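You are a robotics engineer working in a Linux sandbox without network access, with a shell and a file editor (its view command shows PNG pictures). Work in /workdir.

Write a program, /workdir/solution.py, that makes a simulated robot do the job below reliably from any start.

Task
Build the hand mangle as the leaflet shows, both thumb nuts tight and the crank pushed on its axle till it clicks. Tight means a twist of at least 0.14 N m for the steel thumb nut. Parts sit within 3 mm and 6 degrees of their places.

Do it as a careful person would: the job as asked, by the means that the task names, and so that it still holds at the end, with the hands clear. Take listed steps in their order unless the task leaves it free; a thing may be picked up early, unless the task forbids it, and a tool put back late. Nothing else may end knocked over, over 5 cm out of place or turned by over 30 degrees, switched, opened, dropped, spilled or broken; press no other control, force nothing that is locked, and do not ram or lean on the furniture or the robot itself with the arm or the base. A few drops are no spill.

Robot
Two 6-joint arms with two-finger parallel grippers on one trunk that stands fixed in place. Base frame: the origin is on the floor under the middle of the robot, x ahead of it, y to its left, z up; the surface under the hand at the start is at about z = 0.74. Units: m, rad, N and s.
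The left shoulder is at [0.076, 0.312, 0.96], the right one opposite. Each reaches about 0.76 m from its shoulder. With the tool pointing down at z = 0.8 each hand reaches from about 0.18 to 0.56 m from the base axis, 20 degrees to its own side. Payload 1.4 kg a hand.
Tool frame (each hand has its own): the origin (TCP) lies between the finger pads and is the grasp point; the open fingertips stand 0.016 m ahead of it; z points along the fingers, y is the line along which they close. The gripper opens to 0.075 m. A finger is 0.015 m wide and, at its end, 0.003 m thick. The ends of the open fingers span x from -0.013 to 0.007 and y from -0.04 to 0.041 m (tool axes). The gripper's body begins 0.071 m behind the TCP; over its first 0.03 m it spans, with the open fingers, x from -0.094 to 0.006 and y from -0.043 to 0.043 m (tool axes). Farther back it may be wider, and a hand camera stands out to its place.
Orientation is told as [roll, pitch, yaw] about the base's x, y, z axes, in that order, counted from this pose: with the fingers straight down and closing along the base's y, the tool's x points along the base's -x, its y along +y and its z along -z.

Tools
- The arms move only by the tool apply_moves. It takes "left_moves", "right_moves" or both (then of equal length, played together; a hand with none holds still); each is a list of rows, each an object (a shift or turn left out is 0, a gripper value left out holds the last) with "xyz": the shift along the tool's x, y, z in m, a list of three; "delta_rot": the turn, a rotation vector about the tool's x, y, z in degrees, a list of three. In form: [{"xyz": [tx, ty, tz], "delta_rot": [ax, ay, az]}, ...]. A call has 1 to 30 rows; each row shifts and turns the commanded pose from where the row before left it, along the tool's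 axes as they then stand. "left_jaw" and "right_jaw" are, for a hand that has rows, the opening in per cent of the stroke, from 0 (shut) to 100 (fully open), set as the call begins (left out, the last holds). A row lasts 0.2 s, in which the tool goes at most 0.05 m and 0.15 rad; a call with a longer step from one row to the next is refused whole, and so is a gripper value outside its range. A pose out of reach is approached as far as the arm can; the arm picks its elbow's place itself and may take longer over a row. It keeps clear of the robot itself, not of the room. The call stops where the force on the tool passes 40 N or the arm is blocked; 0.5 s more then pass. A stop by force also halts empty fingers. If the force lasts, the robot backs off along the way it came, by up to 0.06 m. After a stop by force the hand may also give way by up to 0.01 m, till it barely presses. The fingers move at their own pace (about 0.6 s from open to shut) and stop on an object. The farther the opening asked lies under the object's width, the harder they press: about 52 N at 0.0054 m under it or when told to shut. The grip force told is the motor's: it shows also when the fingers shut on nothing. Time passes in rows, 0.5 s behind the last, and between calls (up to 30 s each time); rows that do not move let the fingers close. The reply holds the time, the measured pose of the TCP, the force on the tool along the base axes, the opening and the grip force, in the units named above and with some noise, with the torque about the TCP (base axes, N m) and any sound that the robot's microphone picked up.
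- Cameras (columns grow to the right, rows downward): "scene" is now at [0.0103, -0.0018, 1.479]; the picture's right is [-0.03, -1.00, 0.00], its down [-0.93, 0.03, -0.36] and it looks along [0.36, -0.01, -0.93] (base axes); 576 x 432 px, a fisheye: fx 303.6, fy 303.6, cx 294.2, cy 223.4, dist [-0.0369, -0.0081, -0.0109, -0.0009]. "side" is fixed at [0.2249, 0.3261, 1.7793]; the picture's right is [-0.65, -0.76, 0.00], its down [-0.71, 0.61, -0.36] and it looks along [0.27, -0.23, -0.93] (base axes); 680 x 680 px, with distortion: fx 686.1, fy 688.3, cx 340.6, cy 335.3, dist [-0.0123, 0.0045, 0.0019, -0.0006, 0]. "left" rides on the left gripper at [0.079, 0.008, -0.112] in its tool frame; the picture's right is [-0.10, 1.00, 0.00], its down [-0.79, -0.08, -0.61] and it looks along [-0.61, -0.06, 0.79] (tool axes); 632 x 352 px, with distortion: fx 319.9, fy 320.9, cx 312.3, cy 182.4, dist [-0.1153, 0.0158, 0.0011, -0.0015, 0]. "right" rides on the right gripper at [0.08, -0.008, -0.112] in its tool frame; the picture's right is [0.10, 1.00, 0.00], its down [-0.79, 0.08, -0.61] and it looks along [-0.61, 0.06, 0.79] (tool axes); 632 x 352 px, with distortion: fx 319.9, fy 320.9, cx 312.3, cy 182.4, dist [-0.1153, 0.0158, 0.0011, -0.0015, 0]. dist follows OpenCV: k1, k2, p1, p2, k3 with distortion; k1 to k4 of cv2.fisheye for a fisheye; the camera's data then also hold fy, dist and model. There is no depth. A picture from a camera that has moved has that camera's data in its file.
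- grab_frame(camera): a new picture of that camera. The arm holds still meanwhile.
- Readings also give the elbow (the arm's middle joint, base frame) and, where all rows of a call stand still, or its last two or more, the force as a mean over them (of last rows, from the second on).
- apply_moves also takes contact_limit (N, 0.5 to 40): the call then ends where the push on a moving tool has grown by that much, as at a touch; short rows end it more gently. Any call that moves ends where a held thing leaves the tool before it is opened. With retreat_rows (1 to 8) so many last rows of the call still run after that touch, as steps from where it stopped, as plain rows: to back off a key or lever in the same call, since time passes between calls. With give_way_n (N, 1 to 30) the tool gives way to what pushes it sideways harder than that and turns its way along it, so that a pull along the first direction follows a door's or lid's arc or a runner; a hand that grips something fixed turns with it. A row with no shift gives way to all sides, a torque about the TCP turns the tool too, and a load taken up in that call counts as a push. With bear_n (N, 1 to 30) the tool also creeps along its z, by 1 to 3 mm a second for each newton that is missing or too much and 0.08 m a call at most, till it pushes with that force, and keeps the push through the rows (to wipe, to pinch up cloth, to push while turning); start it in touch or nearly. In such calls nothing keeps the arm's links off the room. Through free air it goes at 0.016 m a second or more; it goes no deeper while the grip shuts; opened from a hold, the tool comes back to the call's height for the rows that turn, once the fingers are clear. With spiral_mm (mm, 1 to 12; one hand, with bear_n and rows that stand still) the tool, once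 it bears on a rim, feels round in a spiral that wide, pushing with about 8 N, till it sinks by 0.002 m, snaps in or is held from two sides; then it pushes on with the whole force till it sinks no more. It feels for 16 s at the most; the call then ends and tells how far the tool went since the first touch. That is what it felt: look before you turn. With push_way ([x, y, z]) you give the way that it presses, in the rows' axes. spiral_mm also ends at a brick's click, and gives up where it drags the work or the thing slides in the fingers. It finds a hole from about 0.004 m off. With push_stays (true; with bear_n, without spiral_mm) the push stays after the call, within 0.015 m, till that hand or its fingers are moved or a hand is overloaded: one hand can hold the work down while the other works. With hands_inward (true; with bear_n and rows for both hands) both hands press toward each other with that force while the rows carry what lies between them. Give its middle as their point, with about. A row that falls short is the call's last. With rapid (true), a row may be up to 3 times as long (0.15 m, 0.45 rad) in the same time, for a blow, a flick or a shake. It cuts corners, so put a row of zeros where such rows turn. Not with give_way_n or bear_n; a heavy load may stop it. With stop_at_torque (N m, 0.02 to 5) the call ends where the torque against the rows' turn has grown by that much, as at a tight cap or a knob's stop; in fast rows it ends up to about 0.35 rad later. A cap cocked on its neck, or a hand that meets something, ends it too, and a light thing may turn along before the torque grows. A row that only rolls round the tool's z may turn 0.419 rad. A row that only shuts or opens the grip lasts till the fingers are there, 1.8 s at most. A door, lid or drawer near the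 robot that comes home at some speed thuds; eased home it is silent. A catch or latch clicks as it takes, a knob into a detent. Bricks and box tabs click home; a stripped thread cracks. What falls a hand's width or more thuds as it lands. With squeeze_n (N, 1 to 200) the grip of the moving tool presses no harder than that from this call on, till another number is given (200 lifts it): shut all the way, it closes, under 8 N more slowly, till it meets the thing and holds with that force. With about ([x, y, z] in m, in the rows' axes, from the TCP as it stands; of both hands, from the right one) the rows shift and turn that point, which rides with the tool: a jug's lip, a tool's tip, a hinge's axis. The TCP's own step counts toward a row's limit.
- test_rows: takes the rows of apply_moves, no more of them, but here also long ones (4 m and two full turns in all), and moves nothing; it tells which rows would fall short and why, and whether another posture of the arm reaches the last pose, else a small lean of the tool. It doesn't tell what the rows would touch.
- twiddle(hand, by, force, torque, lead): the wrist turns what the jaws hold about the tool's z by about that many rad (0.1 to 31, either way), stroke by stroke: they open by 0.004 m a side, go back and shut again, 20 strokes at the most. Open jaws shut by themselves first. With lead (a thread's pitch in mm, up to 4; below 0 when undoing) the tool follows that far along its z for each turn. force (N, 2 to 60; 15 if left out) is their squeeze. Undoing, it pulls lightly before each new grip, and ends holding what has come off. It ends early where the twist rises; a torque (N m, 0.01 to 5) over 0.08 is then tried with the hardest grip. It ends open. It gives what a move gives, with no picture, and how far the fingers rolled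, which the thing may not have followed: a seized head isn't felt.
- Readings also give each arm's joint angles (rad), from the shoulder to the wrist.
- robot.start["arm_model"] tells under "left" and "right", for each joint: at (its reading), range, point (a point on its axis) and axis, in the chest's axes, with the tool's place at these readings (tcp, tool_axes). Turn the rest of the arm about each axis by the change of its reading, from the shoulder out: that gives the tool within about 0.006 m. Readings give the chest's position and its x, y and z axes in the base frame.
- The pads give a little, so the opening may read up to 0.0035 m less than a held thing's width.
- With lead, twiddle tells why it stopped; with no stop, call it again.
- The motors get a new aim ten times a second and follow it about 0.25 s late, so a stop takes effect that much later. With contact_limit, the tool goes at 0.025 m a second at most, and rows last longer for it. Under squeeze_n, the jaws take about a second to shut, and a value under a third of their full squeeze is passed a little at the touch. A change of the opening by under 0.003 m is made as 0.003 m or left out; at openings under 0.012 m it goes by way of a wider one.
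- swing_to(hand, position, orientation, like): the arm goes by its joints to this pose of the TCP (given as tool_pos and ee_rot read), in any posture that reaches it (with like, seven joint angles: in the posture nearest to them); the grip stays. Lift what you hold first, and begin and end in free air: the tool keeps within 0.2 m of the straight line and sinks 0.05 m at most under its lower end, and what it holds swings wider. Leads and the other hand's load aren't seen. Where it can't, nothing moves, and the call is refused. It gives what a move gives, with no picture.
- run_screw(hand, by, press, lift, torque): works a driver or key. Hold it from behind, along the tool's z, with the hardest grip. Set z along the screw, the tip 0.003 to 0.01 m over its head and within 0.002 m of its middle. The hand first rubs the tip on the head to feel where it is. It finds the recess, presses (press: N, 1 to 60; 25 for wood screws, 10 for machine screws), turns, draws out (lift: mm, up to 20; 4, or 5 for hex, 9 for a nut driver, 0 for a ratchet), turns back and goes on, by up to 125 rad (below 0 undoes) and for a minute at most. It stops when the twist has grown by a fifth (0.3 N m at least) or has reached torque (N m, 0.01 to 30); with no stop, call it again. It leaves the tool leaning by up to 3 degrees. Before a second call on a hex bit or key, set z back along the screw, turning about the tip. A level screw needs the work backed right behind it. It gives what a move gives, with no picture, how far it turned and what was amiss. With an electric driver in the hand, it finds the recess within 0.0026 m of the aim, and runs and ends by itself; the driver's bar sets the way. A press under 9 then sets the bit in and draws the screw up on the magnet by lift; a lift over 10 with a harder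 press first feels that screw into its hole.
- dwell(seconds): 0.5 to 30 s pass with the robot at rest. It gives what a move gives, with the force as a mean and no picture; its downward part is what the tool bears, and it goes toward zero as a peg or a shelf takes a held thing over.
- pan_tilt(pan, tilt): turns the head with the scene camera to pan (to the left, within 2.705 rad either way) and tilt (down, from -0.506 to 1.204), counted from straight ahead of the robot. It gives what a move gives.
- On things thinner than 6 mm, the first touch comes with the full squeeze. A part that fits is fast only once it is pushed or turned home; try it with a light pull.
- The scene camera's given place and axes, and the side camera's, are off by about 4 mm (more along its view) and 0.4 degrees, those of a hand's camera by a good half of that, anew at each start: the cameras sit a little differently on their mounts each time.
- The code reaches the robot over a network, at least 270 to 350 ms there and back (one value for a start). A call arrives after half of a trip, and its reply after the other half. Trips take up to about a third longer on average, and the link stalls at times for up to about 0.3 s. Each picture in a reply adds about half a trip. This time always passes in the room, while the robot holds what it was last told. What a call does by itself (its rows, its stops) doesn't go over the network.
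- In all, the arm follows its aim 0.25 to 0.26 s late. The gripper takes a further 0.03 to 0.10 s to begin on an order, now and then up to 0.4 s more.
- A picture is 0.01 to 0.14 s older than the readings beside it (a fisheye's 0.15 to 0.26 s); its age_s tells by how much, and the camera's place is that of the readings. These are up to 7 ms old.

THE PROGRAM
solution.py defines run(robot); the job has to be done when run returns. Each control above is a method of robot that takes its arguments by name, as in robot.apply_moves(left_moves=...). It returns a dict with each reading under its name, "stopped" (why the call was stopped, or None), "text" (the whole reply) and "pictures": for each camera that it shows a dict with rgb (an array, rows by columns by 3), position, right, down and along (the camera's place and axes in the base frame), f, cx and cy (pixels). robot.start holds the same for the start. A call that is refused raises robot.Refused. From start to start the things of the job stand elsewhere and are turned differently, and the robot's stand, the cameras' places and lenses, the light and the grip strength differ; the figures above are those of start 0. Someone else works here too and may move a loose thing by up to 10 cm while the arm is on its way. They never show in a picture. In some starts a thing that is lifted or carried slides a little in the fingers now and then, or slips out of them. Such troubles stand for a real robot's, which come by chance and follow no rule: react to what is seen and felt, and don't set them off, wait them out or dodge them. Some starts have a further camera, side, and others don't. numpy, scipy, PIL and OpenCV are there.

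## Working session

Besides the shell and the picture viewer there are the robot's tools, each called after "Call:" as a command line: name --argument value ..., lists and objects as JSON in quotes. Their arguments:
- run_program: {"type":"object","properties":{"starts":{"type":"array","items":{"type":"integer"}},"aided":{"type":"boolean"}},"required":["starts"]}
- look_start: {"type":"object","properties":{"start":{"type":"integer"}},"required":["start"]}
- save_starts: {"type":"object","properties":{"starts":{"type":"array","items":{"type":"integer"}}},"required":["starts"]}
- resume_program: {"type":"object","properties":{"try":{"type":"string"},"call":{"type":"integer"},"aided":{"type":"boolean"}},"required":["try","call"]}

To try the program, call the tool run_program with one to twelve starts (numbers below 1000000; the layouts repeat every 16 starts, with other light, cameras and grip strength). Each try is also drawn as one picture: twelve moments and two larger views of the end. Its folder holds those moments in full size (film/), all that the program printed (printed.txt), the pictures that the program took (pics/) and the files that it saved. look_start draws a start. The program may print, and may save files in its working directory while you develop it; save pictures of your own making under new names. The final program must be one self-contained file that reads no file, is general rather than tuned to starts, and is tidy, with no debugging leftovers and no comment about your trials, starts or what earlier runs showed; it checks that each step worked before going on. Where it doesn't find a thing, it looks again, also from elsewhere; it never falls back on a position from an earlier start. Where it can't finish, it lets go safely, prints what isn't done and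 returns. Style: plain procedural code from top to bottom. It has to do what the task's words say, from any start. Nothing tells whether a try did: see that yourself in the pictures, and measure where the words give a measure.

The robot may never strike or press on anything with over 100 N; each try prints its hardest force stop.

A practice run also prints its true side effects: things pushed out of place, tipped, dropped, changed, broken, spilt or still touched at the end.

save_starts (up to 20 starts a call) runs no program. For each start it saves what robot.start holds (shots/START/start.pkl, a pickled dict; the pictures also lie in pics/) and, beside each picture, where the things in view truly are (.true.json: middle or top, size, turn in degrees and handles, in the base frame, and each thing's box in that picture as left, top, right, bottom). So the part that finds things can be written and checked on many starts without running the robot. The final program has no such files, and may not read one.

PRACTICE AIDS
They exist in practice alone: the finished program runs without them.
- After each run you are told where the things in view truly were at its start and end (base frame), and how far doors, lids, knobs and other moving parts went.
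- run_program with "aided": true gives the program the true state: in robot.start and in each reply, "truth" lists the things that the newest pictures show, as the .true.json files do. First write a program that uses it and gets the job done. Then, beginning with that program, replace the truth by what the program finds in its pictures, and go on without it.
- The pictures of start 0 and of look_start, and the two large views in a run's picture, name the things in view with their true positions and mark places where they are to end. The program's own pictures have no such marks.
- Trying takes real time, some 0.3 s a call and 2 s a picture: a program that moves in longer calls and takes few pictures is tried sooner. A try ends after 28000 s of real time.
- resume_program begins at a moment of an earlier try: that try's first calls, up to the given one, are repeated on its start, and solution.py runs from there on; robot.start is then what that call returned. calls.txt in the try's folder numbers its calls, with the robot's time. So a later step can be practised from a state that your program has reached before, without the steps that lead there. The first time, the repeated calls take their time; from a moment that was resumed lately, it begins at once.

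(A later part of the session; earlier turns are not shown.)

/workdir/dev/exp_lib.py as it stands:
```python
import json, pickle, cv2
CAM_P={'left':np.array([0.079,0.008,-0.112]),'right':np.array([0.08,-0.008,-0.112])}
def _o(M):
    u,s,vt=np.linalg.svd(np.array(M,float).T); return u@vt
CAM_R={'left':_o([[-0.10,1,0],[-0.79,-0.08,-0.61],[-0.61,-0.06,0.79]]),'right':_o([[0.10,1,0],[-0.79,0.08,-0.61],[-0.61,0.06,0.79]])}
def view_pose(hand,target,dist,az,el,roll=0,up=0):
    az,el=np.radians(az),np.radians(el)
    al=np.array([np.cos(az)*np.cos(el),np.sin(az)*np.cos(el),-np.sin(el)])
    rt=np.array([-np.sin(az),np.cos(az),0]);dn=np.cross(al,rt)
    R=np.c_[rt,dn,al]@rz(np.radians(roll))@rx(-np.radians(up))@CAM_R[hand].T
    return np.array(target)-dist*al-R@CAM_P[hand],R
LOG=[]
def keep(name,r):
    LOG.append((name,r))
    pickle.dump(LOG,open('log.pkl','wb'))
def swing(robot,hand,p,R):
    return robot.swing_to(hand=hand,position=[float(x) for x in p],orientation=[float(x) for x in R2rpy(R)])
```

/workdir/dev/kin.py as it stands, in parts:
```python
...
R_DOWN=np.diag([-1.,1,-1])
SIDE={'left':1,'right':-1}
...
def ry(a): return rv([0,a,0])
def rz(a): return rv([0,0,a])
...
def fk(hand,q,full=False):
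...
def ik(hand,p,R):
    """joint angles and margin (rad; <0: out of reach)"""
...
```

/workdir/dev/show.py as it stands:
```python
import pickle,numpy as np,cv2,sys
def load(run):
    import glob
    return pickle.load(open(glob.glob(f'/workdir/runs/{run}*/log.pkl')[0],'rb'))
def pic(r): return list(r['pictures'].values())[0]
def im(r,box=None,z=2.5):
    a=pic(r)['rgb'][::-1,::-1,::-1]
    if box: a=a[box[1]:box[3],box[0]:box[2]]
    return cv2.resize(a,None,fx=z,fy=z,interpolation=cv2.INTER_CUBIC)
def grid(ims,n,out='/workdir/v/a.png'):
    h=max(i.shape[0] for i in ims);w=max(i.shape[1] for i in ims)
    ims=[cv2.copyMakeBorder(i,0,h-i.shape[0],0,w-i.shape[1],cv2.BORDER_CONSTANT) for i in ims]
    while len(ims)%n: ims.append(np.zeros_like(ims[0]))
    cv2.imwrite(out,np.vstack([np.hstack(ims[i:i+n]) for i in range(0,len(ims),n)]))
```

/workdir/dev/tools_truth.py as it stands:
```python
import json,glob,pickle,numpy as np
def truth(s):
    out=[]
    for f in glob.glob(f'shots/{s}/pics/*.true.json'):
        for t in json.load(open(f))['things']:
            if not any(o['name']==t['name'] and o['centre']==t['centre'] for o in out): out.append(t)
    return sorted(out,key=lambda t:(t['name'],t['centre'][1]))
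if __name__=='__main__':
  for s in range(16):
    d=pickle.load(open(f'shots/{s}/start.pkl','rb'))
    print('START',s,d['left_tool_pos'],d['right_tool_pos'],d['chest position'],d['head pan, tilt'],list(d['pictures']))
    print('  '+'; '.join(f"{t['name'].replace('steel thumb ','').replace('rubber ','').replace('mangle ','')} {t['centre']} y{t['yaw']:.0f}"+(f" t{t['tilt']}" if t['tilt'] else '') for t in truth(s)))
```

```bash
cd /workdir
cat > dev/v_core.py <<'E'
import numpy as np, cv2
from scipy.spatial import ConvexHull
from scipy.spatial.transform import Rotation as Rot
MM=1e-3
def pose(R=np.eye(3),p=(0,0,0)):
    T=np.eye(4);T[:3,:3]=R;T[:3,3]=p;return T
def inv(T): return pose(T[:3,:3].T,-T[:3,:3].T@T[:3,3])
def move(T,P): return P@T[:3,:3].T+T[:3,3]
def twist(x): return pose(Rot.from_rotvec(x[3:]).as_matrix(),x[:3])
def untwist(T): return np.r_[T[:3,3],Rot.from_matrix(T[:3,:3]).as_rotvec()]
def unit(v): return v/np.maximum(np.linalg.norm(v,axis=-1,keepdims=True),1e-12)

def hull(points,colour,name='',rough=0.):
    V=np.array(points,float)*MM;H=ConvexHull(V)
    planes,face=np.unique(H.equations.round(7)+0.,axis=0,return_inverse=True)
    edges=[]
    for i,tri in enumerate(H.simplices):
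        for k,j in enumerate(H.neighbors[i]):
            if i<j and planes[face[i],:3]@planes[face[j],:3]<0.9999:
                a,b=np.delete(tri,k);edges.append((V[a],V[b],face[i],face[j]))
    return dict(V=V[H.vertices],planes=planes,edges=edges,colour=colour,name=name,tris=V[H.simplices],tri_n=H.equations[:,:3],rough=rough)
def box(x,y,z,colour,name='',rough=0.):
    return hull([(a,b,c) for a in x for b in y for c in z],colour,name,rough)
def circle(r,h,at=(0,0),axis=2,n=28):
    a=np.arange(n)*2*np.pi/n
    return np.roll(np.c_[at[0]+r*np.cos(a),at[1]+r*np.sin(a),np.full(n,h)],axis+1,axis=1)
def rod(profile,colour,at=(0,0),axis=2,name='',rough=0.):
    return hull(np.vstack([circle(r,h,at,axis) for r,h in profile]),colour,name,rough)
def depth_in(piece,P): return (P@piece['planes'][:,:3].T+piece['planes'][:,3]).max(-1)
def gap(pieces,P): return np.min([depth_in(c,P) for c in pieces],axis=0)
def model(pieces,rings=(),step=2.):
    rows=[]
    for k,c in enumerate(pieces):
        for a,b,i,j in c['edges']:
            L=np.linalg.norm(b-a);n=max(1,int(round(min(L/MM/step,6+L/MM/step/2))))
            for t in (np.arange(n)+.5)/n: rows.append(np.r_[a+t*(b-a),(b-a)/L,c['planes'][i,:3],c['planes'][j,:3],k,i,j,c['rough']])
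    E=np.array(rows);P,D,A,B=E[:,0:3],E[:,3:6],E[:,6:9],E[:,9:12]
    out,side=unit(A+B),unit(A-B)
    smooth=(A*B).sum(1)>0.93
    e=2e-4
    solid=np.array([gap(pieces,P+e*d)<0 for d in (out,side,-side)])
    keep=~solid[0]&(solid[1]==solid[2])|solid[0]&~(solid[1]&solid[2])&False
    keep=~solid[0]&~solid[1]&~solid[2]|solid[0]&(solid[1]!=solid[2])
    hollow=solid[0]
    E=np.c_[E,smooth,hollow][keep]
    for k,(r,h,at,axis,sign) in enumerate(rings):
        C=circle(r,h,at,axis,16)*MM;n=np.eye(3)[axis]*sign;rad=unit(C-C.mean(0))
        E=np.vstack([E,np.c_[C,np.cross(n,rad),np.tile(n,(16,1)),-rad,np.full(16,-1-k),np.zeros((16,4)),np.full(16,2)]])
    V=np.vstack([c['V'] for c in pieces]);mid=(V.min(0)+V.max(0))/2
    return dict(pieces=pieces,E=E,V=V,mid=mid,radius=np.linalg.norm(V-mid,axis=1).max())

def project(pic,P):
    """camera frame -> pixels"""
    z=np.maximum(P[...,2],1e-3);x,y=P[...,0]/z,P[...,1]/z;r2=x*x+y*y;d=pic['dist']
    if pic['model']=='fisheye':
        r=np.sqrt(r2)+1e-9;t=np.arctan(r);t2=t*t
        s=t*(1+t2*(d[0]+t2*(d[1]+t2*(d[2]+t2*d[3]))))/r;u,v=x*s,y*s
    else:
        r2=np.minimum(r2,2.5);s=1+r2*(d[0]+r2*(d[1]+r2*d[4]))
        u=x*s+2*d[2]*x*y+d[3]*(r2+2*x*x);v=y*s+d[2]*(r2+2*y*y)+2*d[3]*x*y
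    return np.stack([pic['f']*u+pic['cx'],pic['fy']*v+pic['cy']],-1)
def hidden(eye,P,things):
    """which points P are hidden from the eye by (model,pose) things"""
    out=np.zeros(len(P),bool)
    for m,T in things:
        Ti=inv(T);o=move(Ti,eye);D=move(Ti,P)-o
        L=np.linalg.norm(D,axis=1);U=D/L[:,None]
        for c in m['pieces']:
            mid=c['V'].mean(0);r=np.linalg.norm(c['V']-mid,axis=1).max();w=mid-o
            near=np.flatnonzero(~out&(w@w-(U@w)**2<r*r))
            if not len(near): continue
            n=c['planes'][:,:3];h=n@o+c['planes'][:,3]+8e-5;s=U[near]@n.T
            t=-h/np.where(np.abs(s)<1e-9,1e-9,s)
            t0=np.where(s<0,t,0).max(1);t1=np.minimum(np.where(s>=0,t,9).min(1),L[near])
            out[near[t0<t1]]=True
    return out
def seen_edges(pic,Tc,m,T,others):
    E=m['E'];eye=move(inv(T),Tc[:3,3]);w=unit(eye-E[:,:3])
    a,b=(w*E[:,6:9]).sum(1),(w*E[:,9:12]).sum(1)
    ok=np.where(E[:,16]>0,a*b<0,np.maximum(a,b)>0.)
    ok=np.where(E[:,17]==2,a>.2,np.where(E[:,17]==1,(E[:,16]==0),ok))
    # the far edge of a face seen at a glancing angle runs into its near edge
    ok&=~((E[:,17]==0)&(E[:,16]==0)&(np.minimum(a,b)>0)&(np.minimum(a,b)<.08))
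    i=np.flatnonzero(ok);C=move(inv(Tc)@T,E[i,:3]);uv=project(pic,C);h,wd=pic['rgb'].shape[:2]
    i=i[(C[:,2]>.02)&(uv[:,0]>3)&(uv[:,0]<wd-4)&(uv[:,1]>3)&(uv[:,1]<h-4)]
    i=i[~hidden(Tc[:3,3],move(T,E[i,:3]),[(m,T)]+list(others))]
    return i,(a*b<0)[i]
def sample(img,uv):
    s=uv.shape[:-1];f=uv.reshape(-1,2).astype(np.float32);n=len(f);pad=-n%1000
    f=np.vstack([f,np.zeros((pad,2),np.float32)]).reshape(-1,1000,2)
    return cv2.remap(img,f,None,cv2.INTER_LINEAR,borderMode=cv2.BORDER_REPLICATE).reshape(n+pad,-1)[:n].reshape(*s,-1)
def find_edges(pic,uv,nrm,reach):
    s=np.arange(-reach-1.5,reach+1.6,.5);tan=nrm[:,::-1]*[1,-1]
    G=uv[:,None,None]+s[None,:,None,None]*nrm[:,None,None]+np.array([-1.5,-.5,.5,1.5])[None,None,:,None]*tan[:,None,None]
    I=sample(pic['img'],G).mean(2)
    g=np.linalg.norm(I[:,3:]-I[:,:-3],axis=2)/np.sqrt((I[:,3:]+I[:,:-3]).mean(2)/2+20);s=(s[3:]+s[:-3])/2
    peak=(g[:,1:-1]>=g[:,:-2])&(g[:,1:-1]>g[:,2:])
    sc=np.where(peak,np.sqrt(g[:,1:-1])*np.exp(-(s[1:-1]/reach)**2),0);k=sc.argmax(1)+1;r=np.arange(len(uv))
    a,b,c=g[r,k-1],g[r,k],g[r,k+1]
    return s[k]+.25*(a-c)/np.minimum(a-2*b+c,-1e-6)*(sc.max(1)>0),b*(sc.max(1)>0)
def edge_terms(pic,Tc,m,T,idx,reach):
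    M=inv(Tc)@T;P=m['E'][idx,:3];C=move(M,P);uv=project(pic,C)
    Jp=np.stack([project(pic,C+1e-5*M[:3,k])-uv for k in range(3)],2)/1e-5
    t=np.einsum('nij,nj->ni',Jp,m['E'][idx,3:6]);nrm=unit(t)[:,::-1]*[1,-1]
    g=np.einsum('ni,nij->nj',nrm,Jp)
    d,strength=find_edges(pic,uv,nrm,reach)
    w=np.clip((strength-.35)/1.5,0,1)*np.clip(np.linalg.norm(t,axis=1)/np.linalg.norm(g,axis=1)*1.5,0,1)
    return np.c_[g,np.cross(P,g)],d,w,uv,nrm
def prep(pic):
    pic['img']=pic['rgb'].astype(np.float32)
    u,s,vt=np.linalg.svd(np.array([pic['right'],pic['down'],pic['along']],float).T)
    pic['read']=pose(u@vt,pic['position']);return pic
def draw(pic,Tc,things,z=2,flip=True,box=None):
    im=cv2.resize(pic['rgb'][:,:,::-1].copy(),None,fx=z,fy=z,interpolation=cv2.INTER_CUBIC)
    for k,(m,T) in enumerate(things):
        i,_=seen_edges(pic,Tc,m,T,things[:k]+things[k+1:])
        for u in project(pic,move(inv(Tc)@T,m['E'][i,:3])):
            cv2.circle(im,tuple(int(round(x)) for x in ((u+.5)*z-.5)*16),12,(255,255,0),-1,cv2.LINE_AA,4)
    if flip: im=im[::-1,::-1]
    if box: im=im[int(box[1]*z):int(box[3]*z),int(box[0]*z):int(box[2]*z)]
    return im.copy()
E
python3 -c "
import sys; sys.path.insert(0,'dev')
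from show import *
D=dict(load('002'))
a=[im(D[n],None,1.5) for n in ('rollers','crank2','nut','bar')]
grid(a,2)
"
```

```text
(no output)
```

View /workdir/v/a.png

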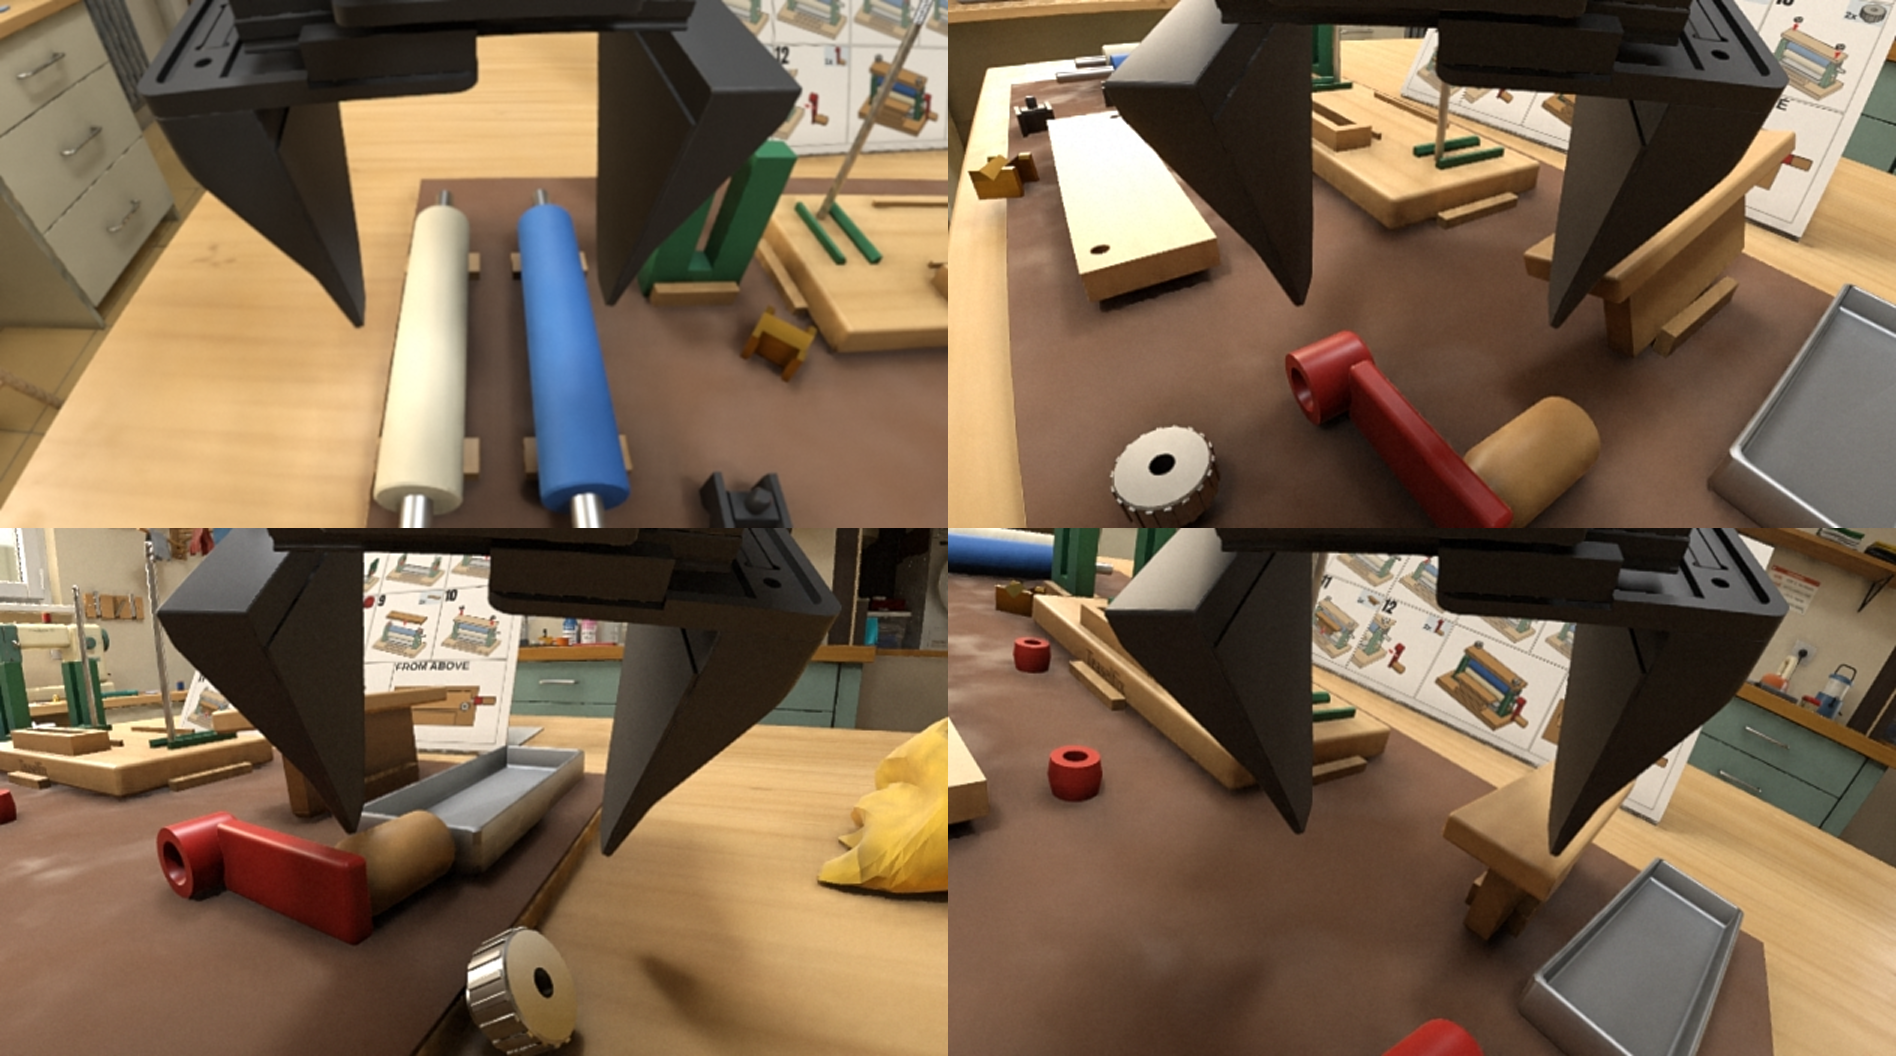

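```bash
cd /workdir; cat >> dev/v_core.py <<'E'
def edge_maps(pic):
    if 'maps' not in pic:
        I=cv2.GaussianBlur(pic['img'],(0,0),.8);gx,gy=cv2.Sobel(I,-1,1,0)/5.3,cv2.Sobel(I,-1,0,1)/5.3
        xx,xy,yy=(gx*gx).sum(2),(gx*gy).sum(2),(gy*gy).sum(2)
        mag=np.clip((np.sqrt((xx+yy)/(I.mean(2)+20))-.3)/1.2,0,1);ang=.5*np.arctan2(2*xy,xx-yy)
        pic['maps']=np.stack([mag*np.cos(ang-k*np.pi/8)**8 for k in range(8)]).astype(np.float32)
    return pic['maps']
def view_terms(pic,Tc,things,fixed,reach,idx=None):
    """edge residuals of all things against a turn/shift of the camera (camera frame)"""
    if idx is None: idx=[seen_edges(pic,Tc,m,T,things[:k]+things[k+1:]+fixed)[0] for k,(m,T) in enumerate(things)]
    out=[]
    for (m,T),i in zip(things,idx):
        if not len(i): continue
        J,d,w,uv,n=edge_terms(pic,Tc,m,T,i,reach);M=inv(Tc)@T;g=J[:,:3]@M[:3,:3].T
        out.append((-np.c_[g,np.cross(move(M,m['E'][i,:3]),g)],d,w/(1+m['E'][i,15]),uv,n))
    return [np.concatenate(a) for a in zip(*out)],idx
def fit_camera(pic,Tc,things,fixed,prior,sig,reaches=(8,8,5,5,3,3,2,2)):
    W=np.diag(1/np.array(sig)**2);idx=None
    for k,reach in enumerate(reaches):
        (J,d,w,uv,n),idx=view_terms(pic,Tc,things,fixed,reach,idx if k%2 else None)
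        x=np.zeros(6);e=untwist(inv(prior)@Tc)
        for _ in range(4):
            ww=w/(1+((d-J@x)/(reach/4))**2)**2/(reach/2)**2;H=J.T@(J*ww[:,None])+W
            x=np.linalg.solve(H,J.T@(ww*d)-W@e)
        Tc=Tc@twist(x)
    r=d-J@x
    return Tc,H,float(((w>.15)*np.exp(-(r/.8)**2)).mean())
def find_camera(pic,Tc,things,fixed,span=44):
    (J,d,w,uv,n),idx=view_terms(pic,Tc,things,fixed,2)
    s=slice(None,None,max(1,len(uv)//500));J,uv,n=J[s],uv[s],n[s]
    C=np.vstack([move(inv(Tc)@T,m['E'][i,:3]) for (m,T),i in zip(things,idx)])[s]
    M=np.stack([cv2.GaussianBlur(cv2.dilate(a,np.ones((5,5))),(0,0),1.5) for a in edge_maps(pic)]);M-=M.mean(0)*.7
    k=np.round(np.arctan2(n[:,1],n[:,0])/np.pi*8).astype(int)%8
    a=np.arange(-span,span+1,3)/pic['f'];G=np.array([(x,y,z) for x in a for y in a for z in np.arange(-.09,.1,.03)])
    sc=[]
    for R in np.array_split(Rot.from_rotvec(G).as_matrix(),12):
        q=project(pic,C@R).round().astype(int);h,wd=M.shape[1:]
        sc.append((M[k,q[...,1].clip(0,h-1),q[...,0].clip(0,wd-1)]*((q>=0)&(q<[wd,h])).all(2)).mean(1))
    sc=np.concatenate(sc);best=[]
    for _ in range(4):
        g=G[sc.argmax()];sc[np.abs((G-g)*[1,1,.3]).max(1)<.025]=-9
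        T0=Tc@twist(np.r_[0,0,0,g]);best.append(fit_camera(pic,T0,things,fixed,Tc,[.015]*3+[.1]*3))
    return max(best,key=lambda b:b[2])
E
cat > dev/parts.py <<'E'
def slab(x,y,z,b,colour,name=''):
    return hull([(x[i]+(1-2*i)*b*(k!=0),y[j]+(1-2*j)*b*(k!=1),z[l]+(1-2*l)*b*(k!=2)) for i in (0,1) for j in (0,1) for l in (0,1) for k in range(3)],colour,name)
def make_board():
    P=[box((-251,97),(-379,368),(-11,0),'board','board'),box((-75,45),(-130,130),(0,20),'wood','base',3)]
    for y in (-109,-87,87,109): P.append(hull([(x,y+a,h) for x in(-24,24) for a,h in((-2,20),(2,20),(-2,23),(2,23),(0,25))],'green',f'rail{y}'))
    for x in (-31,31): P.append(box((x-1.5,x+1.5),(-50,50),(20,23),'wood',f'panrail{x}'))
    P+=[box((-67,-62),(-56,56),(20,32),'wood','sockF'),box((-49,-44),(-56,56),(20,32),'wood','sockB'),box((-62,-49),(51,56),(20,32),'wood','sockL'),box((-62,-49),(-56,-51),(20,32),'wood','sockR')]
    for s in (1,-1): P.append(rod([(3,20),(3,150)],'steel',(18*s,98*s),name=f'stud{s}'))
    return model(P,step=3)
def make_frame():
    return model([box((-28,-8),(-8,8),(0,94),'green','legA'),box((8,28),(-8,8),(0,94),'green','legB'),box((-8,8),(-8,8),(0,22),'green','foot')],[(3.7,94,(18,0),2,1),(3.7,0,(18,0),2,-1)])
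def make_roller(colour,long):
    return model([rod([(17,-85),(17,85)],colour,axis=1,name='body'),rod([(6,85),(6,115)],'steel',axis=1,name='axL'),rod([(6,-85),(6,-long)],'steel',axis=1,name='axR')],step=3)
M=dict(board=make_board(),frame=make_frame(),cream=make_roller('cream',115),blue=make_roller('blue',138),
 bar=model([box((-27,27),(-112,112),(0,14),'wood','bar')],[(4,14,(18*s,98*s),2,1) for s in(1,-1)]))
def kit_things(K):
    a=rz(np.pi/2)
    return [(M['board'],K),(M['frame'],K@pose(a,[-.025,.205,0])),(M['frame'],K@pose(a,[.05,.205,0])),(M['cream'],K@pose(a.T,[-.07,.351,.017])),(M['blue'],K@pose(a.T,[-.0695,.287,.017])),(M['bar'],K@pose(p=[-.195,0,.008]))]
E
cat > dev/t1.py <<'E'
import sys,time; sys.path.insert(0,'/workdir/dev')
from show import *
for f in ('kin','v_core','parts'): exec(open(f'/workdir/dev/{f}.py').read())
np.set_printoptions(precision=1,suppress=True,linewidth=150)
D=load('002');K=pose(p=[.6,.06,.751]);th=kit_things(K);out=[];res={}
for n,r in D[1:15]:
    if 'leaf' in n: continue
    p=prep(pic(r));t=time.time()
    T,H,q=find_camera(p,p['read'],th,[])
    d=T@inv(p['read'])
    print(n,round(q,2),(T[:3,3]-p['read'][:3,3])*1e3,np.degrees(untwist(d)[3:]),round(time.time()-t,1))
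    out.append(draw(p,T,th,1.5))
grid(out[:8],2)
E
python3 dev/t1.py
```

```text
up 0.46 [-9.3  1.7  0. ] [ 0.5 -3.   0.3] 1.1
base1 0.31 [-2.9 -3.1 -5.5] [-1.  -3.2 -1.2] 0.9
frames 0.4 [-7.3 -2.9 -2. ] [ 1.  -3.4  1.2] 0.7
frames2 0.38 [-5.6 -0.4  0.5] [ 1.  -3.   0.8] 0.8
rollers 0.36 [-9.1  1.3 -3.1] [ 1.4 -3.4  0.6] 0.8
rollers2 0.39 [-5.2  1.2  0.9] [ 1.  -2.9  1.1] 0.8
ub 0.42 [-7.9 -1.9  2.8] [ 0.9 -3.   1.2] 1.0
lb 0.26 [-1.  -2.6  0.6] [ 1.  -2.7  1.7] 1.0
home 0.34 [-10.4   3.9  -3.9] [ 2.1 -3.   0.5] 1.0
up 0.38 [0.5 1.7 5.5] [-2.4  1.8  2.9] 0.7
base2 0.3 [ 3.1 -5.6  4.4] [-5.6  0.4  2. ] 0.8
```

View /workdir/v/a.png

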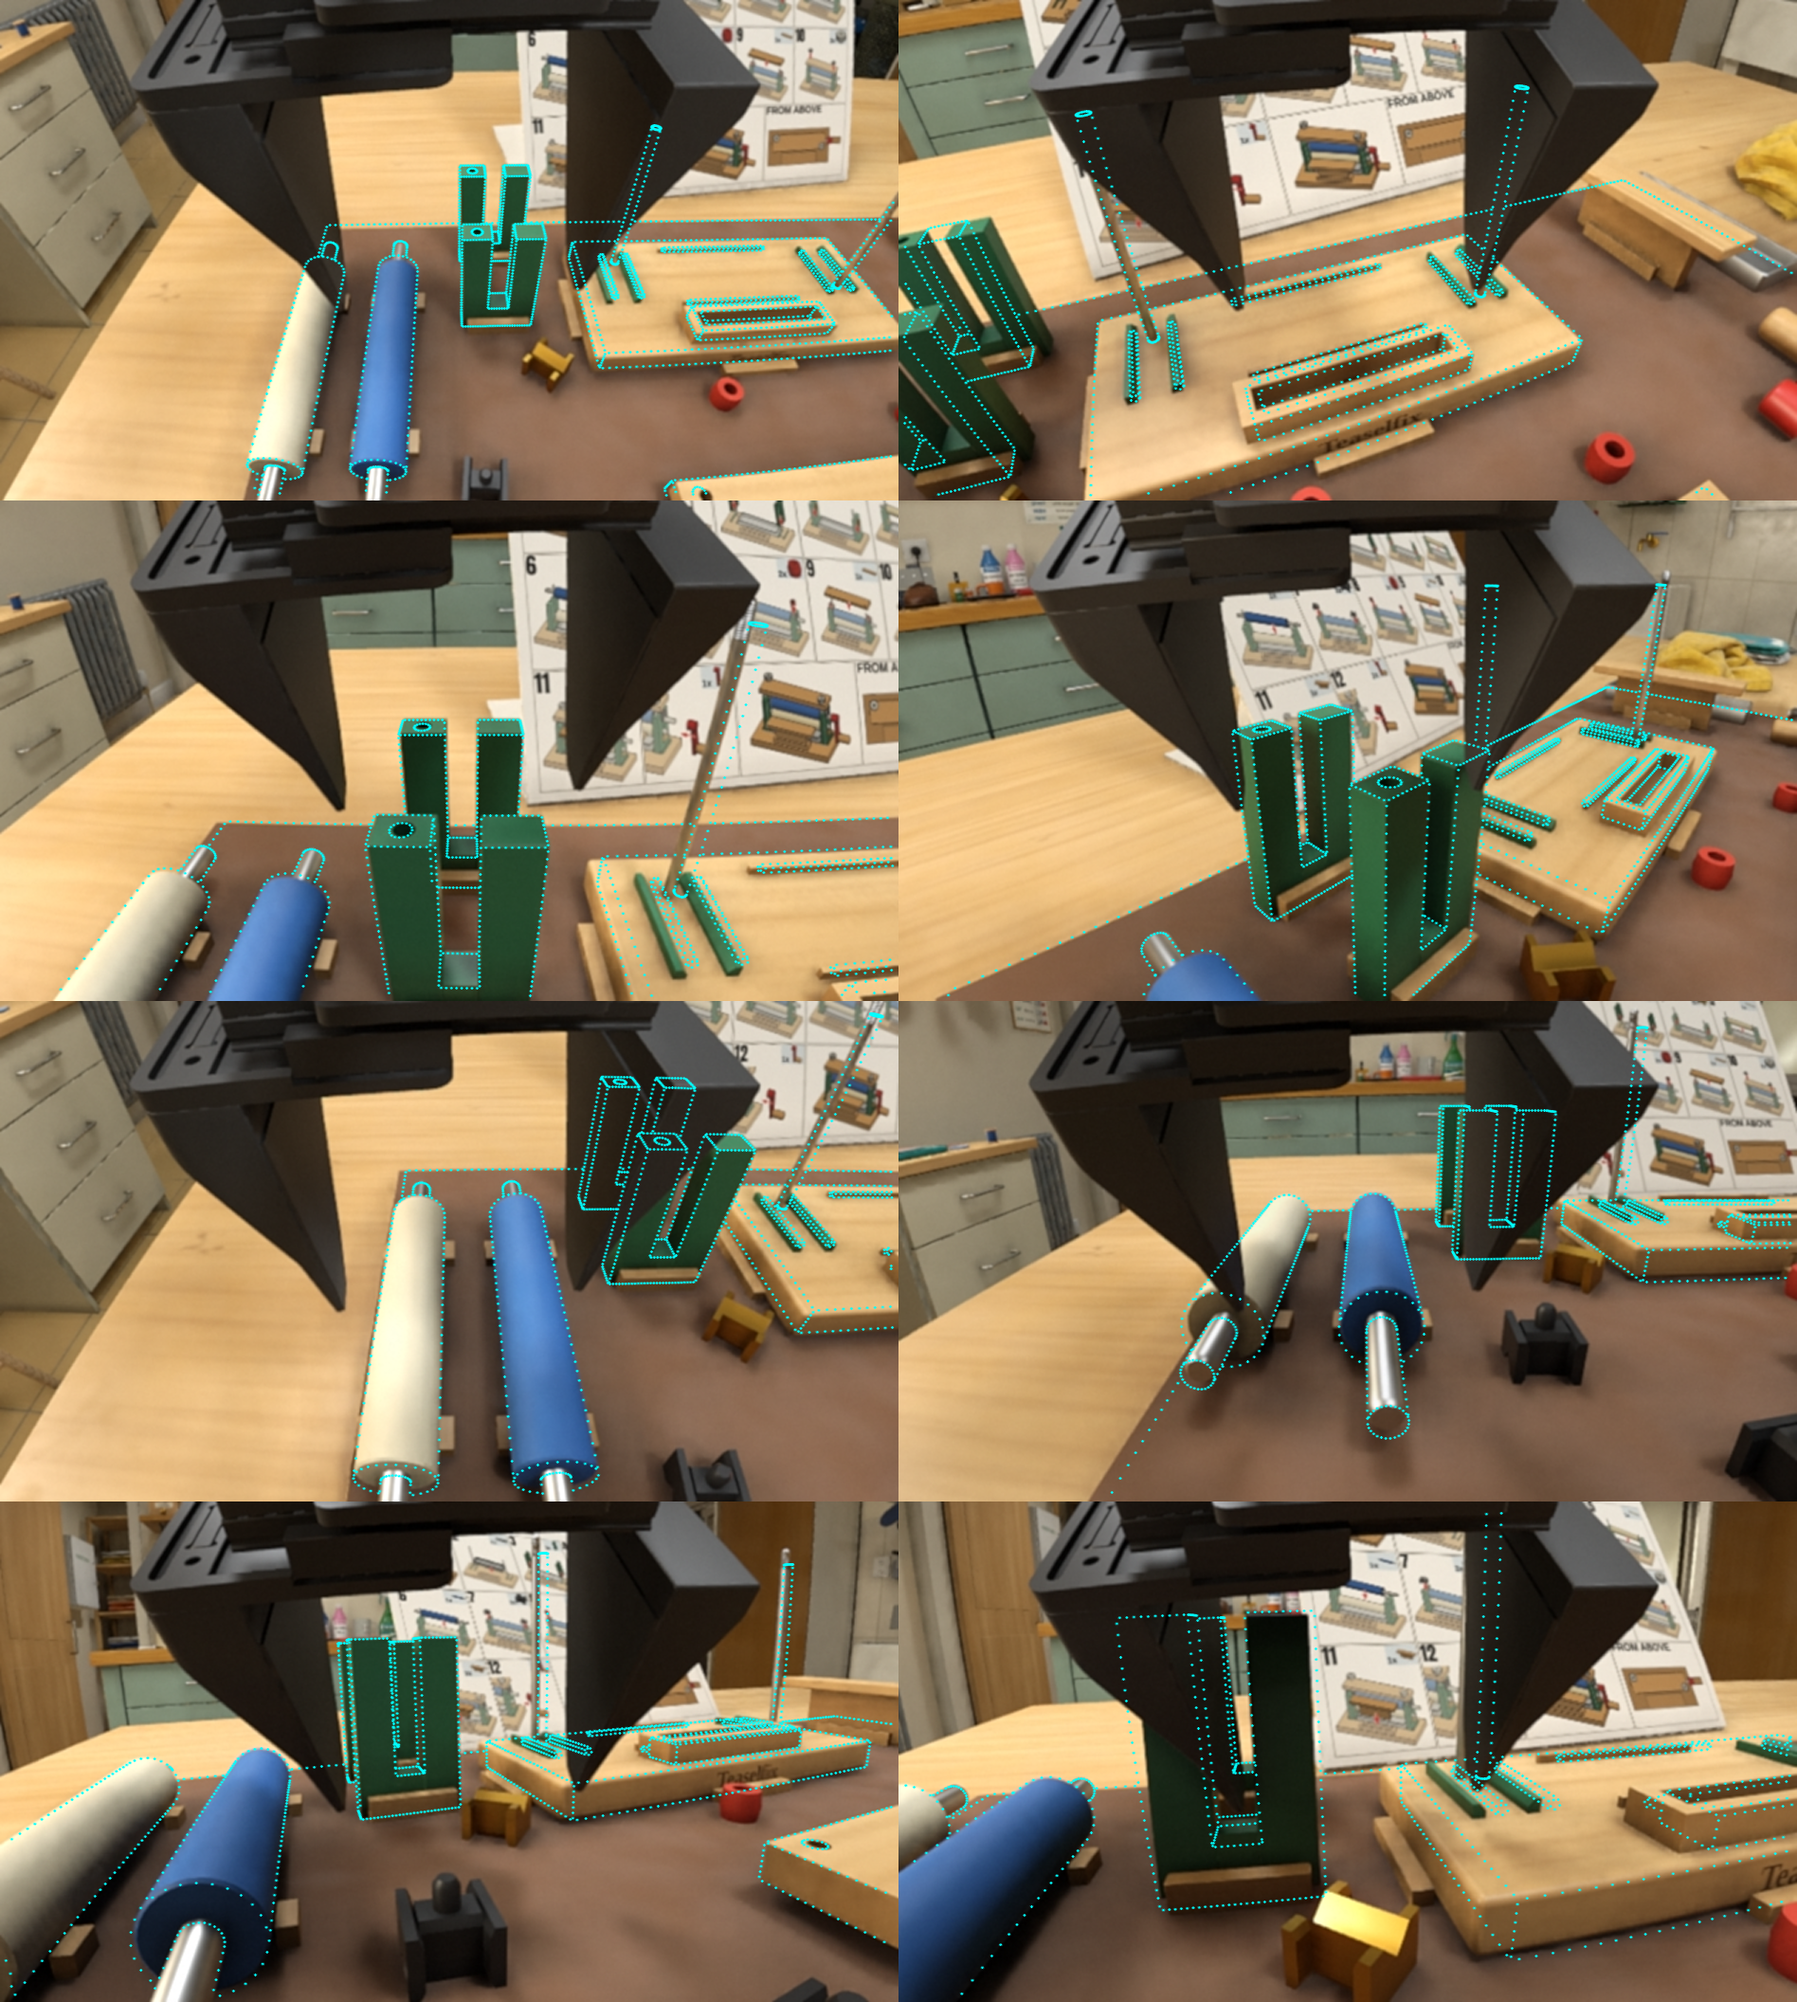

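```bash
cd /workdir
cat >> dev/exp_lib.py <<'E'
CMD={}
def P4(R,p):
    T=np.eye(4);T[:3,:3]=R;T[:3,3]=p;return T
def jrows(hand,qs):
    rows=[];T=P4(*fk(hand,CMD[hand])[::-1])
    for q in qs:
        N=P4(*fk(hand,q)[::-1]);D=np.linalg.inv(T)@N;T=N
        rows.append({'xyz':D[:3,3].tolist(),'delta_rot':Rot.from_matrix(D[:3,:3]).as_rotvec(degrees=True).tolist()})
    CMD[hand]=np.array(qs[-1]);return rows
def play(robot,hand,qs,**k):
    for i in range(0,len(qs),30):
        r=robot.apply_moves(**{hand+'_moves':jrows(hand,qs[i:i+30])},**k)
        if r['stopped']: print('STOPPED',r['stopped'])
    r['cmd']={h:v.copy() for h,v in CMD.items()}
    return r
def jline(hand,q0,q1,v=0.03,w=0.1):
    s=np.linspace(0,1,11);F=[fk(hand,q0+(q1-q0)*t) for t in s]
    n=max(max(np.linalg.norm(a[0]-b[0])/v,np.linalg.norm(Rot.from_matrix(a[1].T@b[1]).as_rotvec())/w) for a,b in zip(F,F[1:]))
    n=max(1,int(np.ceil(n*10)));return [q0+(q1-q0)*(i+1)/n for i in range(n)]
def home(robot,hand):
    p=np.array([0.3,0.35*SIDE[hand],1.0]);R=ry(-0.2)@R_DOWN
    r=swing(robot,hand,p,R);CMD[hand]=ik(hand,p,R)[0];return r
def via(robot,hand,p,R,zs=0.96,**k):
    q=CMD[hand];qs=[];p0,R0=fk(hand,q)
    for pp,RR in ((p0,R0),(p,R)):
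        up=np.array([pp[0],pp[1],max(pp[2],zs)])
        for _ in range(30):
            qq,m,rr=ik(hand,up,RR)
            if m>0.02 and rr>0.004: break
            up[:2]+=(np.array([0.06,0.3*SIDE[hand]])-up[:2])*0.015
        qs+=jline(hand,q,qq);q=qq
    qs+=jline(hand,q,ik(hand,p,R)[0],0.02)
    return play(robot,hand,qs+[qs[-1]]*3,**k)
def shoot(robot,name,r,cams):
    r=dict(r);r['pictures']={}
    for c in cams:
        g=robot.grab_frame(camera=c);r['pictures'].update(g['pictures']);r['truth']=g.get('truth')
    keep(name,r)
E
cat > dev/e3.py <<'E'
V=[('left','b1',[0.58,0.1,0.77],0.28,-20,40,0,14),
('left','b2',[0.58,0.08,0.77],0.28,-60,42,0,16),
('left','b3',[0.58,0.12,0.77],0.30,10,42,0,16),
('left','b4',[0.58,0.1,0.77],0.28,-40,55,-35,14),
('left','b5',[0.58,0.12,0.78],0.26,-10,50,40,14),
('left','b6',[0.55,0.06,0.78],0.2,-30,25,0,18),
('left','b7',[0.5,0.2,0.76],0.32,-30,62,0,14),
('left','b8',[0.45,0.15,0.76],0.3,-80,55,0,14),
('left','stud',[0.618,0.16,0.895],0.11,-30,10,0,20),
('left','stud2',[0.618,0.16,0.895],0.11,-10,30,0,22),
('left','ub1',[0.369,0.231,0.765],0.125,-30,35,0,23),
('left','ub2',[0.369,0.231,0.765],0.125,-85,30,0,23),
('left','ub3',[0.441,0.283,0.765],0.125,-10,55,0,23),
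('left','ub4',[0.441,0.283,0.765],0.125,-50,28,0,23),
('left','lb1',[0.348,0.11,0.76],0.125,-25,28,0,23),
('left','lb2',[0.348,0.11,0.76],0.125,-70,45,0,23),
('left','lb3',[0.348,0.11,0.76],0.125,-110,30,0,23),
('left','bu1',[0.493,0.109,0.759],0.125,-40,35,0,23),
('left','ro1',[0.40,0.35,0.768],0.125,-60,40,0,23),
('left','ro2',[0.40,0.35,0.768],0.125,20,25,0,23),
('left','ro3',[0.52,0.38,0.768],0.24,-75,50,0,15),
('left','home',[0.45,0.5,0.74],0.3,0,55),
('right','b1',[0.58,0.02,0.77],0.28,25,38,0,14),
('right','b2',[0.58,0.04,0.77],0.28,65,40,0,16),
('right','b3',[0.57,-0.03,0.77],0.30,0,40,0,16),
('right','b4',[0.56,0.02,0.77],0.28,45,50,35,14),
('right','b5',[0.56,-0.03,0.78],0.26,15,45,-40,14),
('right','b6',[0.55,0.04,0.78],0.2,40,25,0,18),
('right','b7',[0.48,-0.1,0.76],0.32,20,62,0,14),
('right','b8',[0.45,-0.05,0.76],0.3,80,55,0,14),
('right','ap1',[0.595,-0.22,0.77],0.24,0,45,0,18),
('right','ap2',[0.595,-0.22,0.77],0.22,-50,38,0,20),
('right','ap3',[0.595,-0.22,0.77],0.22,55,38,0,20),
('right','cr1',[0.44,-0.15,0.763],0.125,0,28,0,23),
('right','cr2',[0.458,-0.17,0.763],0.14,-50,40,0,22),
('right','cr3',[0.458,-0.17,0.763],0.14,85,40,0,22),
('right','cr4',[0.458,-0.17,0.763],0.14,10,70,0,20),
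('right','nu1',[0.384,-0.148,0.759],0.125,30,28,0,23),
('right','nu2',[0.464,-0.326,0.751],0.125,-20,32,0,23),
('right','nu3',[0.464,-0.326,0.751],0.125,-75,40,0,23),
('right','bar',[0.405,0.0,0.766],0.17,30,28,0,22),
('right','home',[0.45,-0.5,0.74],0.3,0,55)]
def run(robot):
    keep('start',robot.start)
    for h in SIDE: home(robot,h)
    for hand,name,*a in V:
        p,R=view_pose(hand,*a)
        q,m,rr=ik(hand,p,R)
        if m<0.03 or rr<0.005: print('skip',name); continue
        shoot(robot,hand[0]+'_'+name,via(robot,hand,p,R),[hand])
        if name=='home':
            for j in (60,30,0,100):
                shoot(robot,f'{hand[0]}_jaw{j}',play(robot,hand,[CMD[hand]]*4,**{hand+'_jaw':j}),[hand])
    p=np.array([0.42,0.12,1.0])
    for i,R in enumerate((ry(-0.5)@R_DOWN,rz(-1.57)@ry(-0.5)@R_DOWN,rz(-0.8)@ry(-0.5)@R_DOWN)):
        via(robot,'left',p,R)
        r=via(robot,'right',*view_pose('right',[0.37,0.12,1.07],0.33,85,0,0,12))
        shoot(robot,f'hand{i}',r,['right','scene'])
E
cat dev/kin.py dev/exp_lib.py dev/e3.py > solution.py; python3 -c "
exec(open('solution.py').read())
for h,n,*a in V+[('right','x',[0.37,0.12,1.07],0.33,85,0,0,12)]:
    p,R=view_pose(h,*a);q,m,rr=ik(h,p,R)
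    if m<.03 or rr<.005 or p[2]<.80 or n in 'stud2 x b6': print(h,n,p.round(3),(p+R@CAM_P[h]).round(3),round(m,2),round(rr,3))
"
```

```text
left b4 [0.541 0.154 0.902] [0.457 0.203 0.999] -0.02 -0.01
left b6 [0.51  0.083 0.842] [0.393 0.151 0.865] 1.16 0.166
left stud [0.642 0.146 0.932] [0.524 0.214 0.914] 1.23 0.1
left stud2 [0.657 0.153 0.925] [0.524 0.177 0.95 ] 0.87 0.028
left ub3 [0.482 0.276 0.79 ] [0.37  0.295 0.867] 1.16 0.148
left lb2 [0.36  0.075 0.792] [0.318 0.193 0.848] 0.89 0.22
left bu1 [0.516 0.089 0.797] [0.415 0.175 0.831] 1.27 0.146
right b4 [ 0.518 -0.045  0.896] [ 0.433 -0.107  0.984] 0.11 -0.0
right b6 [0.515 0.011 0.843] [ 0.411 -0.077  0.865] 1.36 0.115
right cr4 [ 0.494 -0.164  0.786] [ 0.411 -0.178  0.895] 0.52 0.043
right nu2 [ 0.492 -0.336  0.791] [ 0.364 -0.29   0.817] 0.85 0.23
right nu3 [ 0.473 -0.359  0.786] [ 0.439 -0.234  0.831] 0.71 0.152
right x [ 0.353 -0.073  1.094] [ 0.341 -0.209  1.07 ] 0.56 0.134
```

```bash
cd /workdir; python3 - <<'E'
s=open('dev/e3.py').read()
for n,d in (('ub3',0.145),('lb2',0.145),('bu1',0.14),('nu2',0.145),('nu3',0.15)):
    import re
    s=re.sub(r"('%s',\[[^\]]*\]),0.125"%n,r"\1,%s"%d,s)
s=s.replace("0.14,10,70,0,20","0.165,10,65,0,20").replace("0.28,-40,55,-35,14","0.28,-40,45,-30,16").replace("0.28,45,50,35,14","0.28,45,42,30,16")
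open('dev/e3.py','w').write(s)
E
cat dev/kin.py dev/exp_lib.py dev/e3.py > solution.py
```

```text
(no output)
```

Call:
run_program --starts '[0]' --aided true

```text
start 0: the program ran to its end; ended at 325 s after 123 calls; force stops 0; side effects: none; picture: runs/004_start0/film.png
truly, at the start (base frame, m): drip pan middle [0.595, -0.265, 0.76], turned 0.0 degrees; side frame middle [0.65, 0.265, 0.798], turned 0.0 degrees; lower bearing middle [0.524, 0.233, 0.76], turned 48.0 degrees; upper bearing middle [0.369, 0.231, 0.765], turned -175.0 degrees; rubber buffer middle [0.493, 0.109, 0.759], turned -171.0 degrees; side frame middle [0.575, 0.265, 0.798], turned 0.0 degrees; lower bearing middle [0.348, 0.11, 0.76], turned -114.0 degrees; upper bearing middle [0.441, 0.283, 0.765], turned 85.0 degrees; rubber buffer middle [0.464, -0.029, 0.759], turned 147.0 degrees; lower roller middle [0.53, 0.411, 0.768], turned -90.0 degrees; upper roller middle [0.519, 0.347, 0.768], turned -90.0 degrees; pressure bar middle [0.405, 0.06, 0.766], turned -90.0 degrees; feed apron middle [0.595, -0.185, 0.779], turned 0.0 degrees; steel thumb nut middle [0.384, -0.148, 0.759], turned 179.0 degrees; steel thumb nut middle [0.464, -0.326, 0.751], turned -114.0 degrees; mangle crank middle [0.458, -0.17, 0.763], turned -90.0 degrees
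truly, at the end (base frame, m): drip pan middle [0.595, -0.265, 0.76], turned 0.0 degrees; side frame middle [0.65, 0.265, 0.798], turned 0.0 degrees; lower bearing middle [0.524, 0.233, 0.76], turned 48.0 degrees; upper bearing middle [0.369, 0.231, 0.765], turned -175.0 degrees; rubber buffer middle [0.493, 0.109, 0.759], turned -171.0 degrees; side frame middle [0.575, 0.265, 0.798], turned 0.0 degrees; lower bearing middle [0.348, 0.11, 0.76], turned -114.0 degrees; upper bearing middle [0.441, 0.283, 0.765], turned 85.0 degrees; rubber buffer middle [0.464, -0.029, 0.759], turned 147.0 degrees; lower roller middle [0.53, 0.411, 0.768], turned -90.0 degrees; upper roller middle [0.519, 0.347, 0.768], turned -90.0 degrees; pressure bar middle [0.405, 0.06, 0.766], turned -90.0 degrees; feed apron middle [0.595, -0.185, 0.779], turned 0.0 degrees; steel thumb nut middle [0.384, -0.148, 0.759], turned 179.0 degrees; steel thumb nut middle [0.464, -0.326, 0.751], turned -114.0 degrees; mangle crank middle [0.458, -0.17, 0.763], turned -90.0 degrees
```

```bash
cd /workdir; python3 -c "
import sys; sys.path.insert(0,'dev')
from show import *
D=dict(load('004'))
a=[im(D[n],(216,212,416,352),2.3) for n in ('l_stud','l_ub1','l_ub2','l_ub3','l_ub4','l_lb1','l_lb2','l_lb3','l_bu1','l_ro1','l_ro2','r_cr1','r_cr3','r_nu1','r_nu2','r_nu3') if n in D]
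grid(a,4)
"
```

```text
(no output)
```

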